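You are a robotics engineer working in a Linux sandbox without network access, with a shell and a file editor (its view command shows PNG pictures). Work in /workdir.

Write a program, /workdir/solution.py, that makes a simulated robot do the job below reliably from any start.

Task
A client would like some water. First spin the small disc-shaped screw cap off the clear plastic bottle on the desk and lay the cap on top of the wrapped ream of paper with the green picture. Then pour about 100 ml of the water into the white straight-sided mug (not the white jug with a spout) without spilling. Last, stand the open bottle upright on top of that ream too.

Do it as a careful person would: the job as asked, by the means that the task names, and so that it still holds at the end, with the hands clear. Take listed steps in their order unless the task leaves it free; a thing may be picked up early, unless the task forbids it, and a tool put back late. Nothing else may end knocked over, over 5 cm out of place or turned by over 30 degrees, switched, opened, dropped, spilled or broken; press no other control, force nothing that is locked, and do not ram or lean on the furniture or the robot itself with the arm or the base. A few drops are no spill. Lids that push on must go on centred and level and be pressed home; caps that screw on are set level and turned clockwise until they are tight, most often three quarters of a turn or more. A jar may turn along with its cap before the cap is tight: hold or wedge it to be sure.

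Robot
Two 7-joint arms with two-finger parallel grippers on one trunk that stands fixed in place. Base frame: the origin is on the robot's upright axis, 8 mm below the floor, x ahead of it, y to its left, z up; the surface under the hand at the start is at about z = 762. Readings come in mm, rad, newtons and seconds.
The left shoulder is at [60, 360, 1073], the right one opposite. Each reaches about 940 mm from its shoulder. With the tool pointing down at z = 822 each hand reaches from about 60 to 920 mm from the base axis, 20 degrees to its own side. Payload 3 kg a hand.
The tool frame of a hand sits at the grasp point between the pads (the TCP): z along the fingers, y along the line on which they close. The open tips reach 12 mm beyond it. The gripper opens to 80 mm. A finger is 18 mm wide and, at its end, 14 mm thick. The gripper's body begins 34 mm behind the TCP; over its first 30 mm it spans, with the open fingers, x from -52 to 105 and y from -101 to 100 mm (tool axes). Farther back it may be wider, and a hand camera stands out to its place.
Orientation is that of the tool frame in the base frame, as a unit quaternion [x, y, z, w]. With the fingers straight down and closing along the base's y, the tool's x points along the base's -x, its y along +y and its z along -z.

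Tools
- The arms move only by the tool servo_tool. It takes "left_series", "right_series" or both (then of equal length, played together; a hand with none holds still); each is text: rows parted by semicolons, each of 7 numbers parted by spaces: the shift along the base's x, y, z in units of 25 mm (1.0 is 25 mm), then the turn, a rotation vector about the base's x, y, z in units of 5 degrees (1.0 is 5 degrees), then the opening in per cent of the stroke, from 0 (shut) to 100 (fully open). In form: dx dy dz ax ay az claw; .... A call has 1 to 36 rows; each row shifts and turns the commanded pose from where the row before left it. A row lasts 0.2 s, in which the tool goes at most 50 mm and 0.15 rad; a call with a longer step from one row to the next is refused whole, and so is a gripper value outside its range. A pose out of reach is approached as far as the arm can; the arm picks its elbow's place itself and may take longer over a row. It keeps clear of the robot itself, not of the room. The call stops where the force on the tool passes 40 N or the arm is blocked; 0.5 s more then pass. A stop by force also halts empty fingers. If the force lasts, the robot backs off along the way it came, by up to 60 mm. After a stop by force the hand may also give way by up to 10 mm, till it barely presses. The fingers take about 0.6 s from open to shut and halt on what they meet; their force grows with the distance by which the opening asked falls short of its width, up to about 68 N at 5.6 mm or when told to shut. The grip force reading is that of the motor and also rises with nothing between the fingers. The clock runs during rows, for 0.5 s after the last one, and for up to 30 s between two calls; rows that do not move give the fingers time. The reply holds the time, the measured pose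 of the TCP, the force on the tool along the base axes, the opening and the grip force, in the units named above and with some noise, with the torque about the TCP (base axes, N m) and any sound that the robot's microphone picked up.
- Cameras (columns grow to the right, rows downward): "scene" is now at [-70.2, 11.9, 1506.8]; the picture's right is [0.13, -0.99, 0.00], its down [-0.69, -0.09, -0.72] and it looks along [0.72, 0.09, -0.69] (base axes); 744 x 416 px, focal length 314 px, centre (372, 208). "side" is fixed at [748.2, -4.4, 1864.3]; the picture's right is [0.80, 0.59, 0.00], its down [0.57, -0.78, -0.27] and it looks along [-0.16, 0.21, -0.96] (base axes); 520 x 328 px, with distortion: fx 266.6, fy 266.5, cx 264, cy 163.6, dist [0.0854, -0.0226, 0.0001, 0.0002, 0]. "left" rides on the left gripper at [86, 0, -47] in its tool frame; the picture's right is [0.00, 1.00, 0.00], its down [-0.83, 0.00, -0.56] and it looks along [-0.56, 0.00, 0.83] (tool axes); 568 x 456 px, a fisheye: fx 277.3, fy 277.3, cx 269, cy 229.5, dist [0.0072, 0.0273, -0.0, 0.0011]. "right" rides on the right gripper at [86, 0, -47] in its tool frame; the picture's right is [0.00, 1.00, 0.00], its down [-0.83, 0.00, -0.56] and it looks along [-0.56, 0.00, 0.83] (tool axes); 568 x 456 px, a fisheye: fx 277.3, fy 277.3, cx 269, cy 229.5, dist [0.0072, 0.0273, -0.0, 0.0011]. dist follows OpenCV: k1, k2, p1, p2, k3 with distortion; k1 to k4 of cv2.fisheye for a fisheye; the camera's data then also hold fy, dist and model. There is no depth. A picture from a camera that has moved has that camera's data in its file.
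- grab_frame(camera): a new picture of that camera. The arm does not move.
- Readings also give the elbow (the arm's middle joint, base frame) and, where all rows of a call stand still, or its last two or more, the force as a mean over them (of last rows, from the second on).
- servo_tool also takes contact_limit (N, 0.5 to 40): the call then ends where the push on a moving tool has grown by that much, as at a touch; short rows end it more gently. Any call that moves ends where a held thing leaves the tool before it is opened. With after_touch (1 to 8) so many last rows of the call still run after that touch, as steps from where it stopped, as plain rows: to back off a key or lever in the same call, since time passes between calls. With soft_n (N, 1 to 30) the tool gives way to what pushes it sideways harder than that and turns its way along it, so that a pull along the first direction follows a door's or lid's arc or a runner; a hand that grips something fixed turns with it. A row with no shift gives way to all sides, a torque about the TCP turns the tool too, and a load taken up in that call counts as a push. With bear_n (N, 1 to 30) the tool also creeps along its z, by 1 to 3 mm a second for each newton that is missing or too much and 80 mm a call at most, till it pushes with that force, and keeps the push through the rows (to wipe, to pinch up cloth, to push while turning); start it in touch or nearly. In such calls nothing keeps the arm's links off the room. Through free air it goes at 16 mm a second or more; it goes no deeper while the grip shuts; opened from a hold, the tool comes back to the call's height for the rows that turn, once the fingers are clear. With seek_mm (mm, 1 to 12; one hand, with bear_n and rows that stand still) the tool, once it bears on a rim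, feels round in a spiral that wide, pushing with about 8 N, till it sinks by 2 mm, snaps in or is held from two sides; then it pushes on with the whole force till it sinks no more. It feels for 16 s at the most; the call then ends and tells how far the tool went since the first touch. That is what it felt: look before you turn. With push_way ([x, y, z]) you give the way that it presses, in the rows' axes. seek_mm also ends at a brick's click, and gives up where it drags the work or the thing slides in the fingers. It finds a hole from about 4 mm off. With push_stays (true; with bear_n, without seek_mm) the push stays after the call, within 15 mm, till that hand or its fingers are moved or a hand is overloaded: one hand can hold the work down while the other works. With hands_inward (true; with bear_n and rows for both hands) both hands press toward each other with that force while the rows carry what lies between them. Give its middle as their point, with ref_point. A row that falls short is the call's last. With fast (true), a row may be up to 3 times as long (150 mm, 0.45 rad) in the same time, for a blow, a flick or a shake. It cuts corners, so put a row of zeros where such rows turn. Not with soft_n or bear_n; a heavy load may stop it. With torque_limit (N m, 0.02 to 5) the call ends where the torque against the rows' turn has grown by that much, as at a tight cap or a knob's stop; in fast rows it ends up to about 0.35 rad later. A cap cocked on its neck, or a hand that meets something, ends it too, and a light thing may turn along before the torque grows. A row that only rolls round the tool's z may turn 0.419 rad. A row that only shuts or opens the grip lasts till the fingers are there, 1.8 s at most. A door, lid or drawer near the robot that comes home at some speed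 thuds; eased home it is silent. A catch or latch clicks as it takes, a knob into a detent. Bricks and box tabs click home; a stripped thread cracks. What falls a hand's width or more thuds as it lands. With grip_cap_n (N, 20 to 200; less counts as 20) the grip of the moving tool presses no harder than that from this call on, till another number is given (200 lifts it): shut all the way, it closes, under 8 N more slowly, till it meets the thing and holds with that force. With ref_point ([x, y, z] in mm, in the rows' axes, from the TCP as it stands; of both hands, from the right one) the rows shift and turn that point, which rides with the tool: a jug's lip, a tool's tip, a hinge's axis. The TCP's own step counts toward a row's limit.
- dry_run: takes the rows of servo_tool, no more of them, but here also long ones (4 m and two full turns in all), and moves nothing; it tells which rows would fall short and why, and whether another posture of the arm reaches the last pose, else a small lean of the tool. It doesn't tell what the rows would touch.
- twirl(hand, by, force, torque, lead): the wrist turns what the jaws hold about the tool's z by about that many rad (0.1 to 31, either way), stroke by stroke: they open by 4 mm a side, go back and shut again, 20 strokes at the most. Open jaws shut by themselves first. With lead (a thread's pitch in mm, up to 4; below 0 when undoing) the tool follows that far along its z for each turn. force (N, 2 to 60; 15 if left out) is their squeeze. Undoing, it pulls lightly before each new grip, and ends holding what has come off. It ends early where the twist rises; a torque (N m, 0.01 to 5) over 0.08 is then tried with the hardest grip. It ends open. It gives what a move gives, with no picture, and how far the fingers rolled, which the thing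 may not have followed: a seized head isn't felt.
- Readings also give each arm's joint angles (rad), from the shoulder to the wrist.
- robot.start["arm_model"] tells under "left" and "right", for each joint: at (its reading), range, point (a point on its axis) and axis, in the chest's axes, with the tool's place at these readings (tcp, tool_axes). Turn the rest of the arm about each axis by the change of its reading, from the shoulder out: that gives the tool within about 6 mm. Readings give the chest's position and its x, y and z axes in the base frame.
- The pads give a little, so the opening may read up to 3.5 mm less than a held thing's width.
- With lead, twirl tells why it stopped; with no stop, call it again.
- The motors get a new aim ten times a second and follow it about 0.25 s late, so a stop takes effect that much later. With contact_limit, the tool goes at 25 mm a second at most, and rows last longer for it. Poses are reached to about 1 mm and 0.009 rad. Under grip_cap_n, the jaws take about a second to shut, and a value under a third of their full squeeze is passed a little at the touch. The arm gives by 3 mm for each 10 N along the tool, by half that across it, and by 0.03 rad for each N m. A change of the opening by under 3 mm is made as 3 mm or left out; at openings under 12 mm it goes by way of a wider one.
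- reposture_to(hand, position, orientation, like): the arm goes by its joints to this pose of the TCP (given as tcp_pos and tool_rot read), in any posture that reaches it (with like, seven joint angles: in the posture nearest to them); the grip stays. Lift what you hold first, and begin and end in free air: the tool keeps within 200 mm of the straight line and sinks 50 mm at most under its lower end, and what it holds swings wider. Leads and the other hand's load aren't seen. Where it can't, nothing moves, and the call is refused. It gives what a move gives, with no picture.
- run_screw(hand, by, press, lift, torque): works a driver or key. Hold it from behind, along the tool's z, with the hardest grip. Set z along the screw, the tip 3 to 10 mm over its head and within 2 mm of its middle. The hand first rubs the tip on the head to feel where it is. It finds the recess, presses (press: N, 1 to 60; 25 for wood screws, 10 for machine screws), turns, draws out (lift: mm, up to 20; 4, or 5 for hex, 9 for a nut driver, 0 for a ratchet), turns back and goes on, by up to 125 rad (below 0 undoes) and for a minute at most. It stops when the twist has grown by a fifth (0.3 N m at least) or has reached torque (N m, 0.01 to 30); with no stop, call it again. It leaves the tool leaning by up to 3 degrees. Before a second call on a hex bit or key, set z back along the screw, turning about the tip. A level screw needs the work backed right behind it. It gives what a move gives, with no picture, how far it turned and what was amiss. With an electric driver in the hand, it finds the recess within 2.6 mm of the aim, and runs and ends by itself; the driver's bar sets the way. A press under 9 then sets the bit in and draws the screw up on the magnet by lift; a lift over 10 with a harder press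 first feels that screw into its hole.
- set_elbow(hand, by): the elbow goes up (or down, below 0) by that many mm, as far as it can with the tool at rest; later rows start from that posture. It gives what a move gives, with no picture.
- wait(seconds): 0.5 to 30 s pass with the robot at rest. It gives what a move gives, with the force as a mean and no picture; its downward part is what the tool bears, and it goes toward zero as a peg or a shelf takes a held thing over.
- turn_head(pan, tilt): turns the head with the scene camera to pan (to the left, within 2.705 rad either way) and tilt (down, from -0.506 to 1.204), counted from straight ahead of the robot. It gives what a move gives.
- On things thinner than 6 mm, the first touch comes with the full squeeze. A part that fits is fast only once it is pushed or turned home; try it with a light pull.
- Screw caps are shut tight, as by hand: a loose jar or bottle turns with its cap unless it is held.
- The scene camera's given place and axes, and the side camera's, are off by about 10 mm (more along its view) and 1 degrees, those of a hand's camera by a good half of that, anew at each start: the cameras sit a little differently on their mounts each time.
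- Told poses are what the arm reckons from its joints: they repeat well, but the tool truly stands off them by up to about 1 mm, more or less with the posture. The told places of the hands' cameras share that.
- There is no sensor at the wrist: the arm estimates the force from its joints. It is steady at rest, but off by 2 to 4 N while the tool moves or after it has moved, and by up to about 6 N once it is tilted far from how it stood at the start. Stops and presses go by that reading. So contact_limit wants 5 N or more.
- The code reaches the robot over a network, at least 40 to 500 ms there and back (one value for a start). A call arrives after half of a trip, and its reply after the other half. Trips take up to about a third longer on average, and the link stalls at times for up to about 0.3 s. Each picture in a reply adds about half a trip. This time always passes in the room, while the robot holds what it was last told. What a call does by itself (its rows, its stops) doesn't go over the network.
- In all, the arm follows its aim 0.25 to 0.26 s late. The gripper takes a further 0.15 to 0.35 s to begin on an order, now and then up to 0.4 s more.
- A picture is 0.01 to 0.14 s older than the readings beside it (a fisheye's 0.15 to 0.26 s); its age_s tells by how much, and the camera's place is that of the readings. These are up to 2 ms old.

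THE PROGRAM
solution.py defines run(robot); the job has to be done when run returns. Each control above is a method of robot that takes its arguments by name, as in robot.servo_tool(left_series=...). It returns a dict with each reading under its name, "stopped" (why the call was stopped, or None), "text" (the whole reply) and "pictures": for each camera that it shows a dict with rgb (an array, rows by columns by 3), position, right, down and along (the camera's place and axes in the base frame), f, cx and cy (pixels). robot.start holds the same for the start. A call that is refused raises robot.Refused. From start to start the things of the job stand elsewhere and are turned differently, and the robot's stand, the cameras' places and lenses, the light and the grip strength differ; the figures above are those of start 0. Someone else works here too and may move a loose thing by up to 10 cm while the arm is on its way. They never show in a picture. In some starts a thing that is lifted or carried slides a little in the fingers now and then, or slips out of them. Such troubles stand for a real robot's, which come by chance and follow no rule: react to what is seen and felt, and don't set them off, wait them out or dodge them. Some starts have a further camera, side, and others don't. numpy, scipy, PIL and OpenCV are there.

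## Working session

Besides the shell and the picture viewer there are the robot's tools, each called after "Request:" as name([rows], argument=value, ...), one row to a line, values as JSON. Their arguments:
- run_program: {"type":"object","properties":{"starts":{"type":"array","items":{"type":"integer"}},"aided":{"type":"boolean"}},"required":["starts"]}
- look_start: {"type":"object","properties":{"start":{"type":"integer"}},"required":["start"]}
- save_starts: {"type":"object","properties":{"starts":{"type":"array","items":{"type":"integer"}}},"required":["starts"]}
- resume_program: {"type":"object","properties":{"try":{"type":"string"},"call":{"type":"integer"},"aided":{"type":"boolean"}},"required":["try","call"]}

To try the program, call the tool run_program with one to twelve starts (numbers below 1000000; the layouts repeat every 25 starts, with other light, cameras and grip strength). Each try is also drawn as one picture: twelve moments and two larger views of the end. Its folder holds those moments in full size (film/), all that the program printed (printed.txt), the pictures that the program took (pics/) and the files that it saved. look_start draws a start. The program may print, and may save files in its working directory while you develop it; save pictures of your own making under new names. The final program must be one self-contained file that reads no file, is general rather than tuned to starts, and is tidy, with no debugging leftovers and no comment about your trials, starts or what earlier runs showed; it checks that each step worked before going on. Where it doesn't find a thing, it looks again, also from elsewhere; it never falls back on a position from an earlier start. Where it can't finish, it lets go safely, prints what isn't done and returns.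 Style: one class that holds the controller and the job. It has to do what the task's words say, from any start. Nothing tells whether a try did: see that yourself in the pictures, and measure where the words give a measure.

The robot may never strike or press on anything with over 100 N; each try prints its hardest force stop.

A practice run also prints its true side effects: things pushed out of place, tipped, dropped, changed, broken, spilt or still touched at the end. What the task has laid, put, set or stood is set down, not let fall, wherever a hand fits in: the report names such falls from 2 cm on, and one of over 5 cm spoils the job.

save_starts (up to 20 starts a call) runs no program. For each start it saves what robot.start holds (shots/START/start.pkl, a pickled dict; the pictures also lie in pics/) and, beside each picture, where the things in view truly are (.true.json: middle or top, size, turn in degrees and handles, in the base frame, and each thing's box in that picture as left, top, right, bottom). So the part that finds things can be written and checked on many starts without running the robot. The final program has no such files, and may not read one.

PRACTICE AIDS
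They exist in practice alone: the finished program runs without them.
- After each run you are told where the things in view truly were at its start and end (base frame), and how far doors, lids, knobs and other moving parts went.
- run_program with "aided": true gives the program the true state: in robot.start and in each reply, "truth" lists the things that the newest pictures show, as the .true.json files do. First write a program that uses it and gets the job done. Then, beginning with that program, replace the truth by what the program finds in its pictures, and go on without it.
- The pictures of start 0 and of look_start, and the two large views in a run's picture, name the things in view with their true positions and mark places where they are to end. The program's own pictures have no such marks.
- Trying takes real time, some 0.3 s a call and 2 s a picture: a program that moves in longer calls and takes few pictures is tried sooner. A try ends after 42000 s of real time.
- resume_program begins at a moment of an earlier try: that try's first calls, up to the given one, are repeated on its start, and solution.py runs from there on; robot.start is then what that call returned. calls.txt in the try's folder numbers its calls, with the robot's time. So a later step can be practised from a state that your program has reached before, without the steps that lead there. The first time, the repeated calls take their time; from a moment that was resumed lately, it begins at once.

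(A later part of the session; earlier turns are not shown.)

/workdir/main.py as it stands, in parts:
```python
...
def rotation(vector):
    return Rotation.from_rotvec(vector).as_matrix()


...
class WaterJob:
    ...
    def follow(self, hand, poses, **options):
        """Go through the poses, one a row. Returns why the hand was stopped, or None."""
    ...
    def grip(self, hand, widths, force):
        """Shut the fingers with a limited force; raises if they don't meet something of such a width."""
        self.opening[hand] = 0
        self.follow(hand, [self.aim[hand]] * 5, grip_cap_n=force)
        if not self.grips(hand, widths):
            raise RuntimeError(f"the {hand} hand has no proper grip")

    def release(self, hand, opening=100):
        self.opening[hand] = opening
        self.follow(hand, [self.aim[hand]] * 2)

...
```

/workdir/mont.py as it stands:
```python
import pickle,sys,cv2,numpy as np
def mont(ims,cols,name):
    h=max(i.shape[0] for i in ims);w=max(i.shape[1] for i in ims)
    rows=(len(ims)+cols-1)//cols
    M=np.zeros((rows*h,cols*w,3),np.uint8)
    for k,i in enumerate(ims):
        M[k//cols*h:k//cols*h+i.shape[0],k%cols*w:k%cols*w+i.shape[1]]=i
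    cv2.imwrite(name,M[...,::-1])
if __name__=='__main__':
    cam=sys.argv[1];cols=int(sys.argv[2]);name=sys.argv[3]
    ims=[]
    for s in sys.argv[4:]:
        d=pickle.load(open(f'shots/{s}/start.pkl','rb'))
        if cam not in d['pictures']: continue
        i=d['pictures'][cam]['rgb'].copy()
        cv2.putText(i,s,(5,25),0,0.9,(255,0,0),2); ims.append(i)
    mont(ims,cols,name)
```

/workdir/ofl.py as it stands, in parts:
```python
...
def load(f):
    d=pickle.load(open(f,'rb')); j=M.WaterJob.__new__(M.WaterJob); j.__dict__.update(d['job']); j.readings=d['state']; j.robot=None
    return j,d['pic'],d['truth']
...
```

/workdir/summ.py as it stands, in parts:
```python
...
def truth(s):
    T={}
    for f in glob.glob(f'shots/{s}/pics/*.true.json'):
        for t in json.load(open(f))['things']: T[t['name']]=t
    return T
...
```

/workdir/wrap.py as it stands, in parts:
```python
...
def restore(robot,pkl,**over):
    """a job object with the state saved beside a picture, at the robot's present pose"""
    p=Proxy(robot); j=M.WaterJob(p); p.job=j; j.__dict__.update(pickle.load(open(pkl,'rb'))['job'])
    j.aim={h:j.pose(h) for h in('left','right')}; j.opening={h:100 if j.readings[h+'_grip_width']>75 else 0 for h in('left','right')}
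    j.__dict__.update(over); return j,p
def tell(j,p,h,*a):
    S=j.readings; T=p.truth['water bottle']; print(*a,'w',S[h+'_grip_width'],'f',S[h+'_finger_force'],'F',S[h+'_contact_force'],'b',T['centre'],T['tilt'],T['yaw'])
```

```bash
cd /workdir && cat wrap.py && cat lg.sh && ./lg.sh 018_start11 26 46 | cut -c1-330
```

```text
"""Development wrapper: runs main.py with logging; the job itself never sees the truth."""
import sys,time,pickle,os,traceback
import numpy as np
import main as M
np.set_printoptions(precision=2,suppress=True,linewidth=250)
class Proxy:
    def __init__(s,r):
        s.r=r; s.Refused=r.Refused; s.truth={}; s.n=0; s.c=0; s.state={}; s.log=open('log.txt','w'); s.t0=time.time(); s.start=s.take(r.start); s.job=None
    def P(s,*a): print(*a,file=s.log,flush=True)
    def take(s,o):
        o=dict(o)
        for t in o.pop('truth',None) or []:
            old=s.truth.get(t['name'])
            if old and t['name'] in('mug','paper ream') and np.linalg.norm(np.subtract(old['centre'],t['centre']))>3: s.P('MOVED',t['name'],old['centre'],t['centre'])
            s.truth[t['name']]=t
        s.state.update({k:v for k,v in o.items() if k!='pictures'}); return o
    def where(s):
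        f=sys._getframe(); st=[]
        while f: st.append(f.f_code.co_name); f=f.f_back
        st=[x for x in st if x not in('open_bottle','levelpour')]
        return st[st.index('attempt')-1] if 'attempt' in st else '?'
    def __getattr__(s,name):
        def call(**kw):
            s.c+=1; o=s.take(getattr(s.r,name)(**kw)); S=s.state; pre=f"{s.c} {s.where()} t={S['time']} rt={time.time()-s.t0:.0f}"
            if name=='servo_tool':
                h='left' if 'left_series' in kw else 'right'
                s.P(pre,h[0],np.round(S[h+'_tcp_pos'],1),'q',np.array(S[h+'_joint angles']),'F',S[h+'_contact_force'],'w',S[h+'_grip_width'],S[h+'_finger_force'],('STOP '+o['stopped'][:110]) if o['stopped'] else '')
            elif name=='grab_frame':
                s.n+=1; c=kw['camera']; j=s.job
                pickle.dump(dict(pic=o['pictures'][c],truth=s.truth,state=dict(S),job={k:v for k,v in j.__dict__.items() if k not in('robot','readings') and not callable(v)}),open(f"f{s.n:03d}_{c}_{s.where().replace('_','')}.pkl",'wb'))
                T=s.truth; s.P(pre,'pic',s.n,*[f"{k[-6:]}={T[k]['centre']}/{T[k].get('tilt')}" for k in('water bottle','lid') if k in T])
            elif name=='dry_run': s.P(pre,'dry',o['text'][:150])
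            else: s.P(pre,name,o['text'].split('\n')[-3:] if name=='twirl' else '')
            return o
        return call
def go(robot,pour=True,prep=None):
    p=Proxy(robot); fe=M.fit_edges
    def fit(views,f,guess,span,blur=2.):
        x,sc=fe(views,f,guess,span,blur); fr=sys._getframe(1); fr=fr.f_back if fr.f_code.co_name=='fit_place' else fr; fr=fr.f_back if fr.f_code.co_name=='search' else fr
        p.P('   fit',fr.f_code.co_name,f'{sc:.2f}',x,'d',x-np.atleast_2d(guess)[0]); return x,sc
    M.fit_edges=fit
    j=M.WaterJob(p); p.job=j
    def spy(name,show):
        f=getattr(j,name)
        def g(*a,**k): r=f(*a,**k); p.P('   '+name,*show(r,a)); return r
        g.__name__=name; setattr(j,name,g)
    spy('calibrate',lambda r,a:(j.camera_error[:3],np.degrees(j.camera_error[3:]),j.desk,p.truth.get('mug',{}).get('foot_top_z')))
    spy('find_ream',lambda r,a:(None,) if r is None else (r[0],np.degrees(np.arctan2(r[1][1,0],r[1][0,0])).round(),p.truth.get('paper ream',{}).get('centre'),p.truth.get('paper ream',{}).get('yaw')))
    if not pour:
        n=[0]; mm=j.measure_mug_content
        def dash(az,peak): n[0]+=1
        j.pour_dash=dash; j.measure_mug_content=lambda v:mm(v)+100*n[0]
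    spy('measure_mug_content',lambda r,a:(round(r,1),)); spy('pour_dash',lambda r,a:a)
    pr=print
    M.print=lambda *a:(pr(*a),p.P('PRINT',*a))
    if prep: prep(j,p)
    j.run()

def level_check(j,p):
    pour=j.pour
    def level():
        j.rise(j.worker,j.desk+260); j.move(j.worker,j.bottle_pose(-90*j.side,0,j.station+50*M.UP),step=30,turn=.08)
        j.move(j.helper,(j.station+j.sided(0,-110,30),M.tool_axes(90*j.side,-10))); p.wait(seconds=2); j.picture(j.helper); j.park_helper()
    def levelpour(): level(); pour(); level()
    j.pour=levelpour

def restore(robot,pkl,**over):
    """a job object with the state saved beside a picture, at the robot's present pose"""
    p=Proxy(robot); j=M.WaterJob(p); p.job=j; j.__dict__.update(pickle.load(open(pkl,'rb'))['job'])
    j.aim={h:j.pose(h) for h in('left','right')}; j.opening={h:100 if j.readings[h+'_grip_width']>75 else 0 for h in('left','right')}
    j.__dict__.update(over); return j,p
def tell(j,p,h,*a):
    S=j.readings; T=p.truth['water bottle']; print(*a,'w',S[h+'_grip_width'],'f',S[h+'_finger_force'],'F',S[h+'_contact_force'],'b',T['centre'],T['tilt'],T['yaw'])
#!/bin/bash
# lg.sh dir from to
awk -v a=$2 -v b=$3 '/^[0-9]/{n=$1} n>=a&&n<=b' runs/$1/log.txt | sed -e 's/ q \[[^]]*\]//' -e 's/ rt=[0-9]*//' -e 's/  */ /g' | cut -c1-190
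26 pass_to_helper t=68.5 l [ 540.1 1.2 1082.4] F [1.3, 3.2, -1.6] w 30.7 40.9 
27 pass_to_helper t=69.7 r [ 449.7 -329.5 951.6] F [0.1, -1.8, -5.3] w 80.1 0.1 
28 pass_to_helper t=72.7 r [539.6 -78.2 944.3] F [0.7, -4.2, -5.2] w 80.1 0.0 
29 pass_to_helper t=72.7 pic 9 bottle=[540.0, 0.0, 984.0]/0 lid=[540.0, 1.0, 1080.0]/0
 fit measure_hold 0.60 [-0.28 -0.07 13.02 1.56] d [-0.28 -0.07 0.02 -0.01]
30 pass_to_helper t=75.4 l [ 540.2 1.2 1082.6] F [0.0, -0.3, -1.7] w 30.7 40.2 
31 pass_to_helper t=78.6 r [540. -2.8 943.6] F [0.1, -3.7, -3.8] w 80.1 0.1 
32 pass_to_helper t=81.8 r [539.5 -2.8 943.7] F [0.1, -2.5, -3.3] w 56.7 25.2 
33 unscrew_cap t=83.5 l [ 540.1 1.1 1082.3] F [1.7, 0.2, 0.0] w 80.1 0.1 
34 unscrew_cap t=85.5 l [ 539.8 1.1 1129.4] F [1.3, 0.4, -0.1] w 80.1 0.0 
35 unscrew_cap t=90.1 l [ 539.8 21.1 1129.1] F [2.5, -0.1, 1.2] w 80.1 0.0 
36 unscrew_cap t=90.1 pic 10 bottle=[540.0, 0.0, 984.0]/0 lid=[540.0, 1.0, 1080.0]/0
37 unscrew_cap t=95.1 l [ 519.9 0.7 1129.4] F [0.9, 0.5, 1.8] w 80.1 0.0 
38 unscrew_cap t=95.1 pic 11 bottle=[540.0, 0.0, 984.0]/0 lid=[540.0, 1.0, 1080.0]/0
 fit unscrew_cap 0.54 [540.2 0.47 885.06] d [0.2 0.47 0.81]
39 unscrew_cap t=99.1 l [ 539.8 0.7 1087. ] F [2.8, 1.2, -0.1] w 80.1 0.0 
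40 unscrew_cap t=102.8 l [ 540.1 0.7 1087. ] F [2.9, 1.3, 0.0] w 30.4 39.9 
41 unscrew_cap t=149.9 twirl ['fingers rolled: -7.33', 'strokes: 5', 'stopped: it has come off its thread and is still held']
42 unscrew_cap t=152.3 l [ 538.5 -4. 1135.7] F [1.4, -1.3, -0.6] w 30.4 39.4 
43 unscrew_cap t=156.3 l [ 538.7 -4.1 1136.1] F [1.0, 1.0, -0.8] w 30.4 39.6 
44 lay_cap t=160.8 r [ 449.4 -329.1 944.2] F [-0.5, -2.5, -2.8] w 64.5 33.2 
45 lay_cap t=160.8 dry every row is in reach
46 lay_cap t=163.5 l [ 675.1 38.4 1126.6] F [1.1, 2.5, 2.1] w 30.4 39.5 
```

```bash
cd /workdir && sed -n 28,46p runs/018_start11/calls.txt | cut -c1-260; ls runs | tr '\n' ' '
```

```text
28 72.7 s servo_tool
29 72.9 s grab_frame
30 75.4 s servo_tool
31 78.6 s servo_tool
32 81.8 s servo_tool
33 83.5 s servo_tool
34 85.5 s servo_tool
35 90.1 s servo_tool
36 90.3 s grab_frame
37 95.1 s servo_tool
38 95.3 s grab_frame
39 99.1 s servo_tool
40 102.8 s servo_tool
41 149.9 s twirl
42 152.3 s servo_tool
43 156.3 s servo_tool
44 160.8 s servo_tool
45 161.1 s dry_run
46 163.5 s servo_tool
004_start0 005_start0 006_start0 007_start0 007_start1 007_start10 007_start11 007_start12 007_start13 007_start14 007_start2 007_start3 007_start4 007_start5 007_start9 008_start0 009_start0 010_start0 011_start108 011_start16 011_start17 011_start18 011_start23 011_start5 012_start17 013_start17 014_start17 015_start108 015_start131 015_start24 015_start28 015_start31 015_start32 015_start36 015_start39 015_start44 015_start46 015_start58 015_start83 016_start0 016_start1 016_start17 016_start8 017_start0 017_start15 017_start19 017_start2 017_start20 017_start21 017_start22 017_start25 017_start3 017_start6 017_start7 017_start8 018_start0 018_start10 018_start11 018_start12 018_start13 018_start14 018_start20 018_start25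 018_start4 018_start5 018_start7 018_start9 019_start11 020_start11 021_start11 022_start11 023_start11 
```

```bash
cd /workdir && cat > tw.py <<'E'
import re,glob,sys
import numpy as np
for d in sorted(glob.glob(sys.argv[1])):
    try: L=open(d+'/log.txt').read().split('\n')
    except: continue
    rows=[]
    for l in L:
        m=re.match(r'(\d+) (\S+) t=(\S+) rt=\S+ ([lr]) \[([^\]]*)\] q \[([^\]]*)\] F \[([^\]]*)\] w (\S+) (\S+)',l)
        if m: rows.append((int(m[1]),m[2],m[4],np.array(m[5].split(),float),float(m[8]),float(m[9])))
        elif 'twirl' in l: rows.append((0,'twirl',l))
    for i,r in enumerate(rows):
        if r[1]=='twirl':
            w=rows[i-1][2]
            hb=[x for x in rows[:i] if x[1]!='twirl' and x[2]!=w][-1]; ha=[x for x in rows[i:] if x[1]!='twirl' and x[2]!=w]
            ha=ha[0] if ha else (0,0,0,0,0,0)
            print(d[5:],hb[4:],ha[4:],'drift',np.round(rows[i+1][3]-rows[i-1][3],1),re.findall(r'rolled: ([-\d.]+)',r[2]),re.findall(r'strokes: (\d+)',r[2]))
E
python3 tw.py 'runs/01[5678]_*'
```

```text
016_start0 (55.9, 26.1) (55.9, 25.8) drift [-0.3  0.  49.2] ['-10.472'] ['4']
016_start1 (57.8, 25.0) (57.1, 28.4) drift [ 1.4  0.2 49. ] ['-7.33'] ['3']
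016_start17 (58.2, 26.2) (58.2, 25.2) drift [ 1.6 -0.7 49.2] ['-7.33'] ['3']
016_start8 (58.6, 25.1) (58.4, 24.2) drift [ 0.8  0.6 49.9] ['-7.156'] ['3']
017_start0 (55.9, 26.1) (55.9, 25.0) drift [ 0.5 -0.1 50. ] ['-7.33'] ['3']
017_start15 (58.4, 26.0) (56.8, 25.0) drift [ 0.7 -1.4 48.9] ['-7.33'] ['3']
017_start19 (57.3, 27.9) (55.8, 27.2) drift [ 0.2  0.4 49.5] ['-7.33'] ['3']
017_start2 (57.5, 27.0) (57.5, 27.0) drift [ 0.   0.8 49.8] ['-7.33'] ['3']
017_start21 (57.6, 24.9) (55.7, 25.8) drift [ 0.5 -0.6 49.1] ['-7.33'] ['3']
017_start22 (58.1, 29.4) (58.1, 28.8) drift [-0.2 -1.  49.1] ['-7.33'] ['3']
017_start25 (56.8, 25.3) (56.8, 25.2) drift [ 0.3  0.6 49.7] ['-7.33'] ['3']
017_start3 (63.4, 26.6) (57.3, 26.0) drift [ 0.9  0.6 48.7] ['-7.33'] ['3']
017_start6 (57.7, 24.3) (55.9, 24.4) drift [-0.8 -1.2 48.2] ['-7.33'] ['3']
017_start8 (59.0, 25.1) (56.6, 25.3) drift [ 2.5  3.5 49.2] ['-7.156'] ['3']
018_start0 (55.9, 25.6) (55.9, 25.3) drift [-0.5 -0.4 49.1] ['-7.33'] ['3']
018_start11 (56.7, 25.2) (64.5, 33.2) drift [-1.6 -4.7 48.7] ['-7.33'] ['5']
018_start12 (56.6, 27.0) (56.6, 26.6) drift [-0.2 -1.4 49.2] ['-7.33'] ['3']
018_start13 (58.5, 25.1) (58.5, 25.7) drift [-1.4 -1.5 49.5] ['-7.33'] ['3']
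018_start14 (57.7, 26.2) (57.7, 25.4) drift [-0.2 -0.1 48.2] ['-7.33'] ['3']
018_start20 (57.0, 26.0) (57.0, 25.8) drift [-1.1 -0.4 48.5] ['-7.33'] ['3']
018_start25 (56.6, 25.7) (56.6, 25.2) drift [-0.2 -0.8 48.6] ['-7.33'] ['3']
018_start4 (57.2, 27.1) (57.0, 25.6) drift [-10.   -5.3  -0.6] ['-1.047'] ['1']
018_start4 (57.2, 27.1) (57.0, 25.6) drift [-3.8 -1.2 50.4] ['-7.33'] ['3']
018_start5 (57.0, 25.4) (57.0, 25.3) drift [ 0.2 -0.7 48.2] ['-7.156'] ['3']
018_start7 (56.4, 26.9) (56.1, 26.4) drift [ 0.4  0.4 48.4] ['-7.33'] ['3']
018_start9 (57.7, 25.4) (57.0, 26.3) drift [ 1.2 -1.  48.6] ['-7.33'] ['3']
```

```bash
cd /workdir && python3 - <<'E'
import pickle,glob
for r in ('018_start11','018_start4','018_start12'):
    print(r)
    for f in sorted(glob.glob(f'runs/{r}/f*.pkl'))[7:]:
        d=pickle.load(open(f,'rb')); T=d['truth']['water bottle']; S=d['state']
        print(' ',f.split('/')[-1][:30],T['centre'],T['tilt'],T['yaw'],T.get('size'),S['left_grip_width'],S['right_grip_width'])
print(T)
E
```

```text
018_start11
  f008_left_liftbottle.pkl [515.0, 277.0, 851.0] 0 -92.0 [66.0, 66.0, 198.0] 80.1 80.1
  f009_left_passtohelper.pkl [540.0, 0.0, 984.0] 0 -81.0 [66.0, 66.0, 198.0] 30.7 80.1
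  f010_left_unscrewcap.pkl [540.0, 0.0, 984.0] 0 -81.0 [66.0, 66.0, 198.0] 80.1 56.7
  f011_left_unscrewcap.pkl [540.0, 0.0, 984.0] 0 -81.0 [66.0, 66.0, 198.0] 80.1 56.7
  f012_left_laycap.pkl [449.0, -330.0, 984.0] 0 -92.0 [66.0, 66.0, 198.0] 30.4 64.5
  f013_left_laycap.pkl [449.0, -330.0, 984.0] 0 -92.0 [66.0, 66.0, 198.0] 30.4 64.5
  f014_left_laycap.pkl [449.0, -330.0, 984.0] 0 -92.0 [66.0, 66.0, 198.0] 30.4 64.5
  f015_left_laycap.pkl [449.0, -330.0, 983.0] 0 -92.0 [66.0, 66.0, 198.0] 80.1 64.5
  f016_left_takefromhelper.pkl [540.0, -4.0, 983.0] 0 -66.0 [66.0, 66.0, 198.0] 80.1 64.5
  f017_left_takefromhelper.pkl [540.0, -4.0, 983.0] 0 -66.0 [66.0, 66.0, 198.0] 80.1 64.5
018_start4
  f008_left_liftbottle.pkl [671.0, 381.0, 855.0] 0 -126.0 [66.0, 66.0, 198.0] 80.1 80.1
  f009_left_passtohelper.pkl [540.0, 0.0, 985.0] 0 -128.0 [66.0, 66.0, 198.0] 30.4 80.1
  f010_left_unscrewcap.pkl [540.0, -4.0, 984.0] 5 -131.0 [66.0, 66.0, 198.0] 80.1 57.0
  f011_left_unscrewcap.pkl [540.0, -4.0, 984.0] 5 -131.0 [66.0, 66.0, 198.0] 80.1 57.0
  f012_left_unscrewcap.pkl [543.0, -1.0, 985.0] 5 -135.0 [66.0, 66.0, 198.0] 80.1 57.2
  f013_left_unscrewcap.pkl [543.0, -1.0, 985.0] 5 -135.0 [66.0, 66.0, 198.0] 80.1 57.2
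  f014_left_laycap.pkl [453.0, -329.0, 985.0] 3 -160.0 [66.0, 66.0, 198.0] 30.6 57.0
  f015_left_laycap.pkl [453.0, -329.0, 985.0] 3 -160.0 [66.0, 66.0, 198.0] 30.6 57.0
  f016_left_laycap.pkl [453.0, -329.0, 985.0] 3 -160.0 [66.0, 66.0, 198.0] 30.6 57.0
  f017_left_laycap.pkl [452.0, -329.0, 985.0] 3 -160.0 [66.0, 66.0, 198.0] 80.1 57.0
  f018_left_takefromhelper.pkl [542.0, -1.0, 985.0] 3 -135.0 [66.0, 66.0, 198.0] 80.1 57.0
  f019_left_takefromhelper.pkl [542.0, -1.0, 985.0] 3 -135.0 [66.0, 66.0, 198.0] 80.1 57.0
  f020_right_level.pkl [539.0, 0.0, 1037.0] 3 -135.0 [66.0, 66.0, 198.0] 56.1 80.1
  f021_left_pour.pkl [486.0, 362.0, 1009.0] 51 -135.0 [66.0, 66.0, 198.0] 56.1 80.1
  f022_left_pour.pkl [526.0, 362.0, 949.0] 51 -135.0 [66.0, 66.0, 198.0] 56.1 80.1
  f023_left_pour.pkl [580.0, 317.0, 885.0] 67 -145.0 [66.0, 66.0, 198.0] 56.1 80.1
  f024_left_pour.pkl [579.0, 316.0, 884.0] 66 -145.0 [66.0, 66.0, 198.0] 56.1 80.1
  f025_right_level.pkl [540.0, 5.0, 1036.0] 1 -143.0 [66.0, 66.0, 198.0] 62.9 80.1
  f026_left_pour.pkl [485.0, 365.0, 1011.0] 49 -143.0 [66.0, 66.0, 198.0] 64.5 80.1
  f027_left_pour.pkl [524.0, 366.0, 950.0] 49 -143.0 [66.0, 66.0, 198.0] 64.2 80.1
  f028_left_pour.pkl [579.0, 320.0, 888.0] 65 -152.0 [66.0, 66.0, 198.0] 64.0 80.1
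  f029_left_pour.pkl [581.0, 317.0, 883.0] 66 -152.0 [66.0, 66.0, 198.0] 64.2 80.1
  f030_right_level.pkl [541.0, -1.0, 1037.0] 1 -143.0 [66.0, 66.0, 198.0] 64.5 80.1
  f031_left_standbottle.pkl [629.0, 194.0, 1106.0] 40 -134.0 [66.0, 66.0, 198.0] 64.5 80.1
  f032_left_standbottle.pkl [669.0, 194.0, 1046.0] 40 -134.0 [66.0, 66.0, 198.0] 64.5 80.1
  f033_left_standbottle.pkl [805.0, 171.0, 965.0] 30 -131.0 [66.0, 66.0, 198.0] 64.5 80.1
  f034_left_standbottle.pkl [813.0, 172.0, 907.0] 0 -127.0 [66.0, 66.0, 198.0] 79.6 80.1
018_start12
  f008_left_liftbottle.pkl [633.0, 296.0, 863.0] 0 -135.0 [66.0, 66.0, 198.0] 79.9 79.9
  f009_left_passtohelper.pkl [540.0, 0.0, 994.0] 0 -129.0 [66.0, 66.0, 198.0] 30.5 79.9
  f010_left_unscrewcap.pkl [540.0, 0.0, 994.0] 0 -129.0 [66.0, 66.0, 198.0] 79.7 56.6
  f011_left_unscrewcap.pkl [540.0, 0.0, 994.0] 0 -129.0 [66.0, 66.0, 198.0] 79.7 56.6
  f012_left_laycap.pkl [451.0, -327.0, 994.0] 0 -154.0 [66.0, 66.0, 198.0] 30.5 56.6
  f013_left_laycap.pkl [451.0, -327.0, 994.0] 0 -154.0 [66.0, 66.0, 198.0] 30.5 56.6
  f014_left_laycap.pkl [451.0, -327.0, 994.0] 0 -154.0 [66.0, 66.0, 198.0] 30.5 56.6
  f015_left_laycap.pkl [451.0, -327.0, 994.0] 0 -154.0 [66.0, 66.0, 198.0] 79.9 56.6
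  f016_left_takefromhelper.pkl [540.0, 0.0, 994.0] 0 -129.0 [66.0, 66.0, 198.0] 79.9 56.6
  f017_left_takefromhelper.pkl [540.0, -1.0, 994.0] 0 -129.0 [66.0, 66.0, 198.0] 79.9 56.6
  f018_right_level.pkl [539.0, 1.0, 1043.0] 0 -129.0 [66.0, 66.0, 198.0] 56.4 79.9
  f019_left_pour.pkl [448.0, 304.0, 1018.0] 50 -140.0 [66.0, 66.0, 198.0] 56.4 79.9
  f020_left_pour.pkl [488.0, 304.0, 958.0] 50 -140.0 [66.0, 66.0, 198.0] 56.4 79.9
  f021_left_pour.pkl [534.0, 248.0, 890.0] 66 -151.0 [66.0, 66.0, 198.0] 56.4 79.9
  f022_left_pour.pkl [534.0, 247.0, 891.0] 67 -152.0 [66.0, 66.0, 198.0] 56.2 79.9
  f023_left_pour.pkl [534.0, 247.0, 890.0] 66 -151.0 [66.0, 66.0, 198.0] 56.2 79.9
  f024_right_level.pkl [539.0, 0.0, 1043.0] 0 -129.0 [66.0, 66.0, 198.0] 56.2 79.9
  f025_left_standbottle.pkl [560.0, 108.0, 1110.0] 40 -131.0 [66.0, 66.0, 198.0] 56.2 79.9
  f026_left_standbottle.pkl [600.0, 109.0, 1050.0] 40 -131.0 [66.0, 66.0, 198.0] 56.2 79.9
  f027_left_standbottle.pkl [738.0, 54.0, 973.0] 30 -128.0 [66.0, 66.0, 198.0] 56.2 79.9
  f028_left_standbottle.pkl [746.0, -24.0, 915.0] 0 -123.0 [66.0, 66.0, 198.0] 79.9 79.9
{'name': 'water bottle', 'centre': [746.0, -24.0, 915.0], 'size': [66.0, 66.0, 198.0], 'yaw': -123.0, 'tilt': 0, 'foot_top_z': [816.0, 1014.0]}
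```

```bash
cd /workdir && cat > solution.py <<'E'
import sys; sys.path.insert(0,'/workdir')
import wrap, main as M, numpy as np
def run(robot):
    j,p=wrap.restore(robot,'/workdir/runs/018_start11/f011_left_unscrewcap.pkl')
    j.opening['left']=0
    pos,ax=j.aim['left']
    j.follow('left',[(pos,ax)]*3,grip_cap_n=200)
    for a in list(range(0,40,2)):
        j.follow('left',[(pos,M.rotation(np.radians(a)*M.UP)@ax)])
        wrap.tell(j,p,'right',a,'Tz',j.readings['left_ft_torque'][2],j.readings['right_ft_torque'][2],'lidyaw',p.truth['lid']['yaw'])
E
```

```text
(no output)
```

Request:
resume_program(try="018_start11", call=40, aided=true)

```text
start 11: the program ran to its end; ended at 126 s after 21 calls; force stops 0; side effects: water bottle is still touched; water bottle/cap is still touched; picture: runs/024_start11/film.png
truly, at the start (base frame, mm): water bottle middle [515.0, 277.0, 851.0], turned -92.0 degrees; paper ream middle [774.0, -67.0, 778.0], turned -93.0 degrees; mug middle [748.0, 174.0, 799.0], turned 25.0 degrees; lid middle [515.0, 277.0, 947.0], turned -92.0 degrees; computer monitor power key middle [494.0, 581.0, 902.0], slid to -0.0 (shut 0.0, open 2.0)
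truly, at the end (base frame, mm): water bottle middle [540.0, 0.0, 984.0], turned -75.0 degrees; paper ream middle [774.0, -67.0, 778.0], turned -93.0 degrees; mug middle [748.0, 174.0, 799.0], turned 25.0 degrees; lid middle [540.0, 1.0, 1081.0], turned -43.0 degrees
truly, parts that move: computer monitor power key slides from 0 (shut) to 2 (open) mm: -0 at the start, -0 to -0 on the way, -0 at the end
0 Tz -0.02 0.24 lidyaw -81.0 w 56.7 f 24.8 F [1.4, -1.7, -2.9] b [540.0, 0.0, 984.0] 0 -81.0
2 Tz -0.43 0.73 lidyaw -80.0 w 56.7 f 24.9 F [2.5, -3.0, -3.1] b [540.0, 0.0, 984.0] 0 -80.0
4 Tz -0.56 0.62 lidyaw -78.0 w 56.4 f 25.0 F [2.2, -1.5, -3.2] b [540.0, 1.0, 984.0] 0 -78.0
6 Tz -0.24 0.52 lidyaw -76.0 w 55.9 f 24.7 F [2.9, -1.0, -3.2] b [540.0, 0.0, 984.0] 0 -76.0
8 Tz -0.48 0.72 lidyaw -74.0 w 55.6 f 26.3 F [1.6, -3.1, -3.5] b [540.0, 0.0, 984.0] 0 -74.0
10 Tz -0.84 0.99 lidyaw -72.0 w 55.6 f 26.3 F [2.2, -3.3, -4.2] b [539.0, 0.0, 984.0] 0 -74.0
12 Tz -0.84 0.97 lidyaw -70.0 w 55.6 f 25.8 F [2.0, -3.4, -4.2] b [539.0, 0.0, 984.0] 0 -74.0
14 Tz -0.77 0.97 lidyaw -68.0 w 55.6 f 25.9 F [2.2, -3.3, -4.3] b [539.0, 0.0, 984.0] 0 -74.0
16 Tz -0.77 0.95 lidyaw -66.0 w 55.6 f 26.5 F [2.1, -3.1, -4.2] b [540.0, 0.0, 984.0] 0 -74.0
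18 Tz -0.77 0.87 lidyaw -64.0 w 55.6 f 25.6 F [2.0, -3.2, -4.2] b [540.0, 0.0, 984.0] 0 -74.0
20 Tz -0.8 0.82 lidyaw -62.0 w 55.6 f 26.4 F [2.0, -3.1, -4.2] b [540.0, 0.0, 984.0] 0 -74.0
22 Tz -0.78 0.74 lidyaw -60.0 w 55.6 f 25.9 F [1.9, -3.2, -4.2] b [540.0, 0.0, 984.0] 0 -74.0
24 Tz -0.67 0.66 lidyaw -58.0 w 55.6 f 25.8 F [1.9, -3.1, -4.1] b [540.0, 0.0, 984.0] 0 -74.0
26 Tz -0.58 0.59 lidyaw -56.0 w 55.6 f 26.3 F [1.7, -3.1, -4.1] b [540.0, 0.0, 984.0] 0 -75.0
28 Tz -0.5 0.52 lidyaw -54.0 w 55.6 f 25.8 F [1.7, -3.2, -4.1] b [540.0, 0.0, 984.0] 0 -75.0
30 Tz -0.45 0.46 lidyaw -52.0 w 55.6 f 25.6 F [1.7, -3.0, -4.1] b [540.0, 0.0, 984.0] 0 -75.0
32 Tz -0.38 0.39 lidyaw -49.0 w 55.6 f 26.1 F [1.8, -3.0, -4.1] b [540.0, 0.0, 984.0] 0 -75.0
34 Tz -0.21 0.33 lidyaw -47.0 w 55.6 f 25.8 F [1.9, -2.8, -4.0] b [540.0, 0.0, 984.0] 0 -75.0
36 Tz -0.3 0.29 lidyaw -45.0 w 55.6 f 26.4 F [1.9, -2.8, -4.1] b [540.0, 0.0, 984.0] 0 -75.0
38 Tz -0.25 0.29 lidyaw -43.0 w 55.6 f 25.5 F [2.1, -2.7, -4.1] b [540.0, 0.0, 984.0] 0 -75.0
```

```bash
cd /workdir && ./lg.sh 018_start4 70 110 | grep -v dry | cut -c1-150
```

```text
70 take_from_helper t=240.1 l [ 799.7 161.2 1027.3] F [-3.0, -0.6, 0.3] w 80.1 0.0 
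71 take_from_helper t=245.1 l [ 560.1 199.8 1080.4] F [1.3, -0.6, 0.1] w 80.1 0.1 
72 take_from_helper t=246.4 l [ 560.1 199.8 1080.4] F [1.4, -0.7, 0.1] w 80.1 0.0 
73 take_from_helper t=251.2 l [ 540.1 119.1 1012.9] F [-0.1, 4.3, -0.1] w 80.1 0.1 
74 take_from_helper t=256.0 r [540.1 -3.6 946.2] F [0.4, -1.5, 1.5] w 57.0 25.4 
75 take_from_helper t=256.0 pic 18 bottle=[542.0, -1.0, 985.0]/3 lid=[805.0, 172.0, 814.0]/0
76 take_from_helper t=258.6 l [ 540.2 61.4 1037.5] F [0.7, 5.4, -1.5] w 80.1 0.0 
77 take_from_helper t=258.6 pic 19 bottle=[542.0, -1.0, 985.0]/3 lid=[805.0, 172.0, 814.0]/0
 fit grasp_open_bottle 0.40 [543.43 -1.8 885.63] d [-6.48 2.38 -2.74]
78 take_from_helper t=264.1 l [ 543.7 0.9 1003.9] F [-1.1, 5.6, -1.3] w 80.1 0.2 
79 take_from_helper t=266.0 r [540.1 -3.7 946.5] F [0.7, -1.9, 1.4] w 57.2 22.1 
80 take_from_helper t=270.0 l [ 543. 0.5 1004. ] F [-3.5, 4.9, -0.1] w 57.4 17.8 
81 take_from_helper t=271.5 r [539.7 -3.8 946.8] F [1.3, -1.0, 0.9] w 80.1 0.0 
82 take_from_helper t=273.5 l [ 544.2 0.8 1004.2] F [-0.5, 5.8, 0.0] w 56.1 35.7 
83 take_from_helper t=274.9 r [539.7 -3.8 946.7] F [1.3, -0.9, 0.8] w 80.1 0.1 
84 take_from_helper t=277.8 r [539.6 -83.4 946.6] F [1.7, -1.2, 2.0] w 80.1 0.1 
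85 take_from_helper t=282.0 r [ 450. -330.8 947.1] F [2.5, 0.4, 1.6] w 80.1 0.2 
86 level t=283.7 l [ 544. 0.9 1017.7] F [1.3, 4.9, -3.2] w 56.1 36.2 
87 level t=285.4 l [ 540.2 3. 1055.4] F [1.5, 5.8, -3.1] w 56.1 35.8 
88 level t=288.3 r [ 540. -110.6 916.7] F [0.1, 1.2, -1.4] w 80.1 0.0 
89 level t=291.2 wait 
90 level t=291.2 pic 20 bottle=[539.0, 0.0, 1037.0]/3 lid=[805.0, 172.0, 814.0]/0
91 level t=295.6 r [ 450.2 -330.8 946.5] F [2.6, 0.6, 1.4] w 80.1 0.0 
94 pour t=301.4 l [ 489.7 350.2 1022.8] F [1.2, 2.5, -2.2] w 56.1 35.8 
95 pour t=301.4 pic 21 bottle=[486.0, 362.0, 1009.0]/51 lid=[805.0, 172.0, 814.0]/0
97 pour t=304.7 l [529.7 349.8 963. ] F [1.7, 3.1, -0.8] w 56.1 35.6 
98 pour t=304.7 pic 22 bottle=[526.0, 362.0, 949.0]/51 lid=[805.0, 172.0, 814.0]/0
 fit find_mug 0.68 [635.51 218.99 758.26] d [-0.78 -0.74 1.01]
99 pour t=309.2 l [583.3 302.1 895.9] F [-0.3, 1.7, -3.7] w 56.1 35.3 
100 pour t=309.2 pic 23 bottle=[580.0, 317.0, 885.0]/67 lid=[805.0, 172.0, 814.0]/0
 fit measure_hold 0.33 [66.8 -1.12 3.92 -0.01] d [-0.2 -1.12 0.92 -0.01]
 fit inspect_mug 0.69 [635.78 217.78 756.18] d [ 0.27 -1.21 -2.08]
 measure_mug_content 111.6
101 pour t=313.7 l [616.8 309.1 867.6] F [0.1, 1.2, -1.5] w 56.1 35.9 
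102 pour t=317.3 l [617.1 309.8 866.3] F [-0.3, -0.5, -0.4] w 56.1 35.4 
 pour_dash -78.84454642544219 94
103 pour t=319.4 l [582.9 301.1 894.2] F [0.4, 1.5, -3.6] w 56.1 35.7 
104 pour t=319.4 pic 24 bottle=[579.0, 316.0, 884.0]/66 lid=[805.0, 172.0, 814.0]/0
 fit measure_hold 0.31 [67.09 -2.19 2.12 0. ] d [ 0.29 -2.19 -1.8 0.01]
 fit measure_hold 0.31 [67.09 -2.32 2. 0.01] d [ 0.29 -2.32 -1.92 0.01]
PRINT Trouble in 'levelpour': the bottle is not seen in the hand.
105 level t=324.5 l [ 582.3 301.1 1018.1] F [0.4, 1.4, -1.6] w 56.1 35.3 
106 level t=330.2 l [ 538.9 2.4 1055.9] F [1.0, 6.2, -3.6] w 61.6 41.7 
107 level t=333.2 r [ 539.6 -110.3 916.6] F [1.6, 1.1, 1.3] w 80.1 0.2 
108 level t=336.1 wait 
109 level t=336.1 pic 25 bottle=[540.0, 5.0, 1036.0]/1 lid=[805.0, 172.0, 814.0]/0
110 level t=340.5 r [ 450. -330.9 947. ] F [2.3, -0.5, 0.2] w 80.1 0.1 
```

```bash
cd /workdir && cat > solution.py <<'E'
import sys; sys.path.insert(0,'/workdir')
import wrap, main as M, numpy as np
def run(robot):
    j,p=wrap.restore(robot,'/workdir/runs/018_start11/f011_left_unscrewcap.pkl')
    j.opening['left']=0
    pos,ax=j.aim['left']
    j.follow('left',[(pos,ax)]*3,grip_cap_n=200)
    a=0
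    for cap in (20,30,40):
        j.release('right'); j.grip('right',M.BOTTLE_WIDTHS,cap)
        out=[]
        for k in range(12):
            j.follow('left',[(pos,M.rotation(np.radians(a-d)*M.UP)@ax) for d in (2.5,5)]); a-=5
            S=j.readings; T=p.truth['water bottle']
            out.append(f"{S['right_ft_torque'][2]}/{S['right_grip_width']}/{S['right_finger_force']:.0f}/{T['yaw']:.0f}/{T['centre'][1]:.0f}")
        print(cap,' '.join(out))
E
```

```text
(no output)
```

Request:
resume_program(try="018_start11", call=40, aided=true)

```text
start 11: the program ran to its end; ended at 166 s after 43 calls; force stops 0; side effects: water bottle is still touched; water bottle/cap is still touched; picture: runs/025_start11/film.png
truly, at the start (base frame, mm): water bottle middle [515.0, 277.0, 851.0], turned -92.0 degrees; paper ream middle [774.0, -67.0, 778.0], turned -93.0 degrees; mug middle [748.0, 174.0, 799.0], turned 25.0 degrees; lid middle [515.0, 277.0, 947.0], turned -92.0 degrees; computer monitor power key middle [494.0, 581.0, 902.0], slid to -0.0 (shut 0.0, open 2.0)
truly, at the end (base frame, mm): water bottle middle [540.0, 1.0, 983.0], turned -176.0 degrees; paper ream middle [774.0, -67.0, 778.0], turned -93.0 degrees; mug middle [748.0, 174.0, 799.0], turned 25.0 degrees; lid middle [540.0, 1.0, 1080.0], turned -177.0 degrees
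truly, parts that move: computer monitor power key slides from 0 (shut) to 2 (open) mm: -0 at the start, -0 to -0 on the way, -0 at the end
20 -0.2/59.0/14/-85/0 -0.17/59.0/14/-89/1 -0.08/59.0/14/-94/0 0.0/58.8/12/-99/2 0.06/57.7/13/-105/1 -0.33/57.7/14/-108/1 -0.1/58.0/17/-113/1 -0.09/58.5/18/-119/1 0.05/58.2/18/-124/1 0.18/58.0/16/-129/0 0.24/57.7/13/-134/1 -0.36/57.7/14/-138/1
30 -0.58/56.4/25/-142/1 -0.46/56.7/27/-144/0 -0.6/57.2/30/-148/0 -0.28/56.9/29/-154/0 -0.1/56.7/26/-159/-1 0.03/55.9/25/-165/1 -0.66/55.6/26/-167/1 -0.77/55.9/28/-170/1 -0.63/55.9/28/-169/1 -0.6/55.9/28/-169/2 -0.51/55.9/28/-169/2 -0.62/55.9/28/-169/2
40 -1.0/55.9/38/-173/1 -1.15/55.6/37/-174/1 -0.96/55.6/38/-174/1 -0.91/55.6/38/-173/1 -0.57/55.6/38/-173/2 -0.86/55.6/38/-173/2 -1.32/55.9/38/-174/1 -0.91/55.9/39/-176/0 -0.72/55.9/40/-176/1 -0.63/55.9/39/-176/1 -0.58/55.9/38/-176/1 -1.0/55.9/39/-176/1
```

```bash
cd /workdir && cp main.py main_v2.py && cat ed.py && cat ofl.py && grep -h "fit measure_hold\|fit unscrew\|fit grasp_open\|fit stand_bottle\|fit lay_cap\|fit lift_b\|fit inspect" runs/01[678]_*/log.txt | awk '{a[$2]=a[$2]" "$3} END{for(k in a) print k, a[k]}' | while read k rest; do echo $k $(echo $rest | tr ' ' '\n' | sort -n | awk '{v[NR]=$1} END{print NR, v[1],v[2],v[3],v[4],v[5],v[6],"..",v[int(NR/4)],v[int(NR/2)],v[NR]}'); done
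```

```text
s=open('main.py').read()
def rep(a,b,n=1):
    global s
    assert s.count(a)>=1,a
    if n: assert s.count(a)==n,(a,s.count(a))
    s=s.replace(a,b)
def block(start,end,new):
    global s
    i=s.index(start); k=s.index(end,i); s=s[:i]+new+s[k:]
def save(): open('main.py','w').write(s); compile(s,'main','exec')
"""offline helpers on wrap's pkl frames"""
import pickle,glob,numpy as np,cv2,types
import main as M
from mont import mont
np.set_printoptions(precision=1,suppress=True,linewidth=220)
def load(f):
    d=pickle.load(open(f,'rb')); j=M.WaterJob.__new__(M.WaterJob); j.__dict__.update(d['job']); j.readings=d['state']; j.robot=None
    return j,d['pic'],d['truth']
def frames(run,step): return sorted(glob.glob(f'{run}/f*_{step}.pkl'))
def foot(T):
    return np.array(T['water bottle']['centre'])-[0,0,99]
def rimfoot(T):
    m=T['mug']; return np.array([*(np.array(m['centre'])-19*M.heading(m['yaw']))[:2],m['foot_top_z'][0]])
def draw(view,outlines,scale=2,crop=True,label=''):
    im=cv2.resize(view['rgb'],None,fx=scale,fy=scale,interpolation=cv2.INTER_CUBIC).copy(); allp=[]
    for o,c in zip(outlines,[(255,0,0),(0,255,0),(0,255,255),(255,0,255)]*3):
        p=(M.project(view,o[:,0] if o.ndim==3 else o)+.5)*scale-.5; allp.append(p)
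        for u in p: cv2.circle(im,(int(u[0]*4),int(u[1]*4)),4,c,-1,cv2.LINE_AA,2)
    if crop:
        p=np.vstack(allp); lo=np.maximum(p.min(0)-40,0).astype(int); hi=(p.max(0)+40).astype(int); im=im[lo[1]:hi[1],lo[0]:hi[0]].copy()
    cv2.putText(im,label,(3,14),0,0.45,(255,0,0),1); return im
unscrew_cap 26 0.31 0.34 0.39 0.41 0.42 0.44 .. 0.44 0.49 0.56
measure_hold 105 0.31 0.31 0.33 0.40 0.42 0.44 .. 0.50 0.53 0.63
grasp_open_bottle 11 0.40 0.50 0.51 0.52 0.53 0.54 .. 0.50 0.53 0.58
lift_bottle 11 0.49 0.51 0.51 0.52 0.53 0.54 .. 0.51 0.53 0.59
lay_cap 25 0.32 0.34 0.40 0.41 0.42 0.44 .. 0.44 0.47 0.65
stand_bottle 23 0.31 0.41 0.41 0.45 0.46 0.48 .. 0.46 0.53 0.61
inspect_mug 69 0.10 0.60 0.60 0.60 0.61 0.61 .. 0.64 0.67 0.80
```

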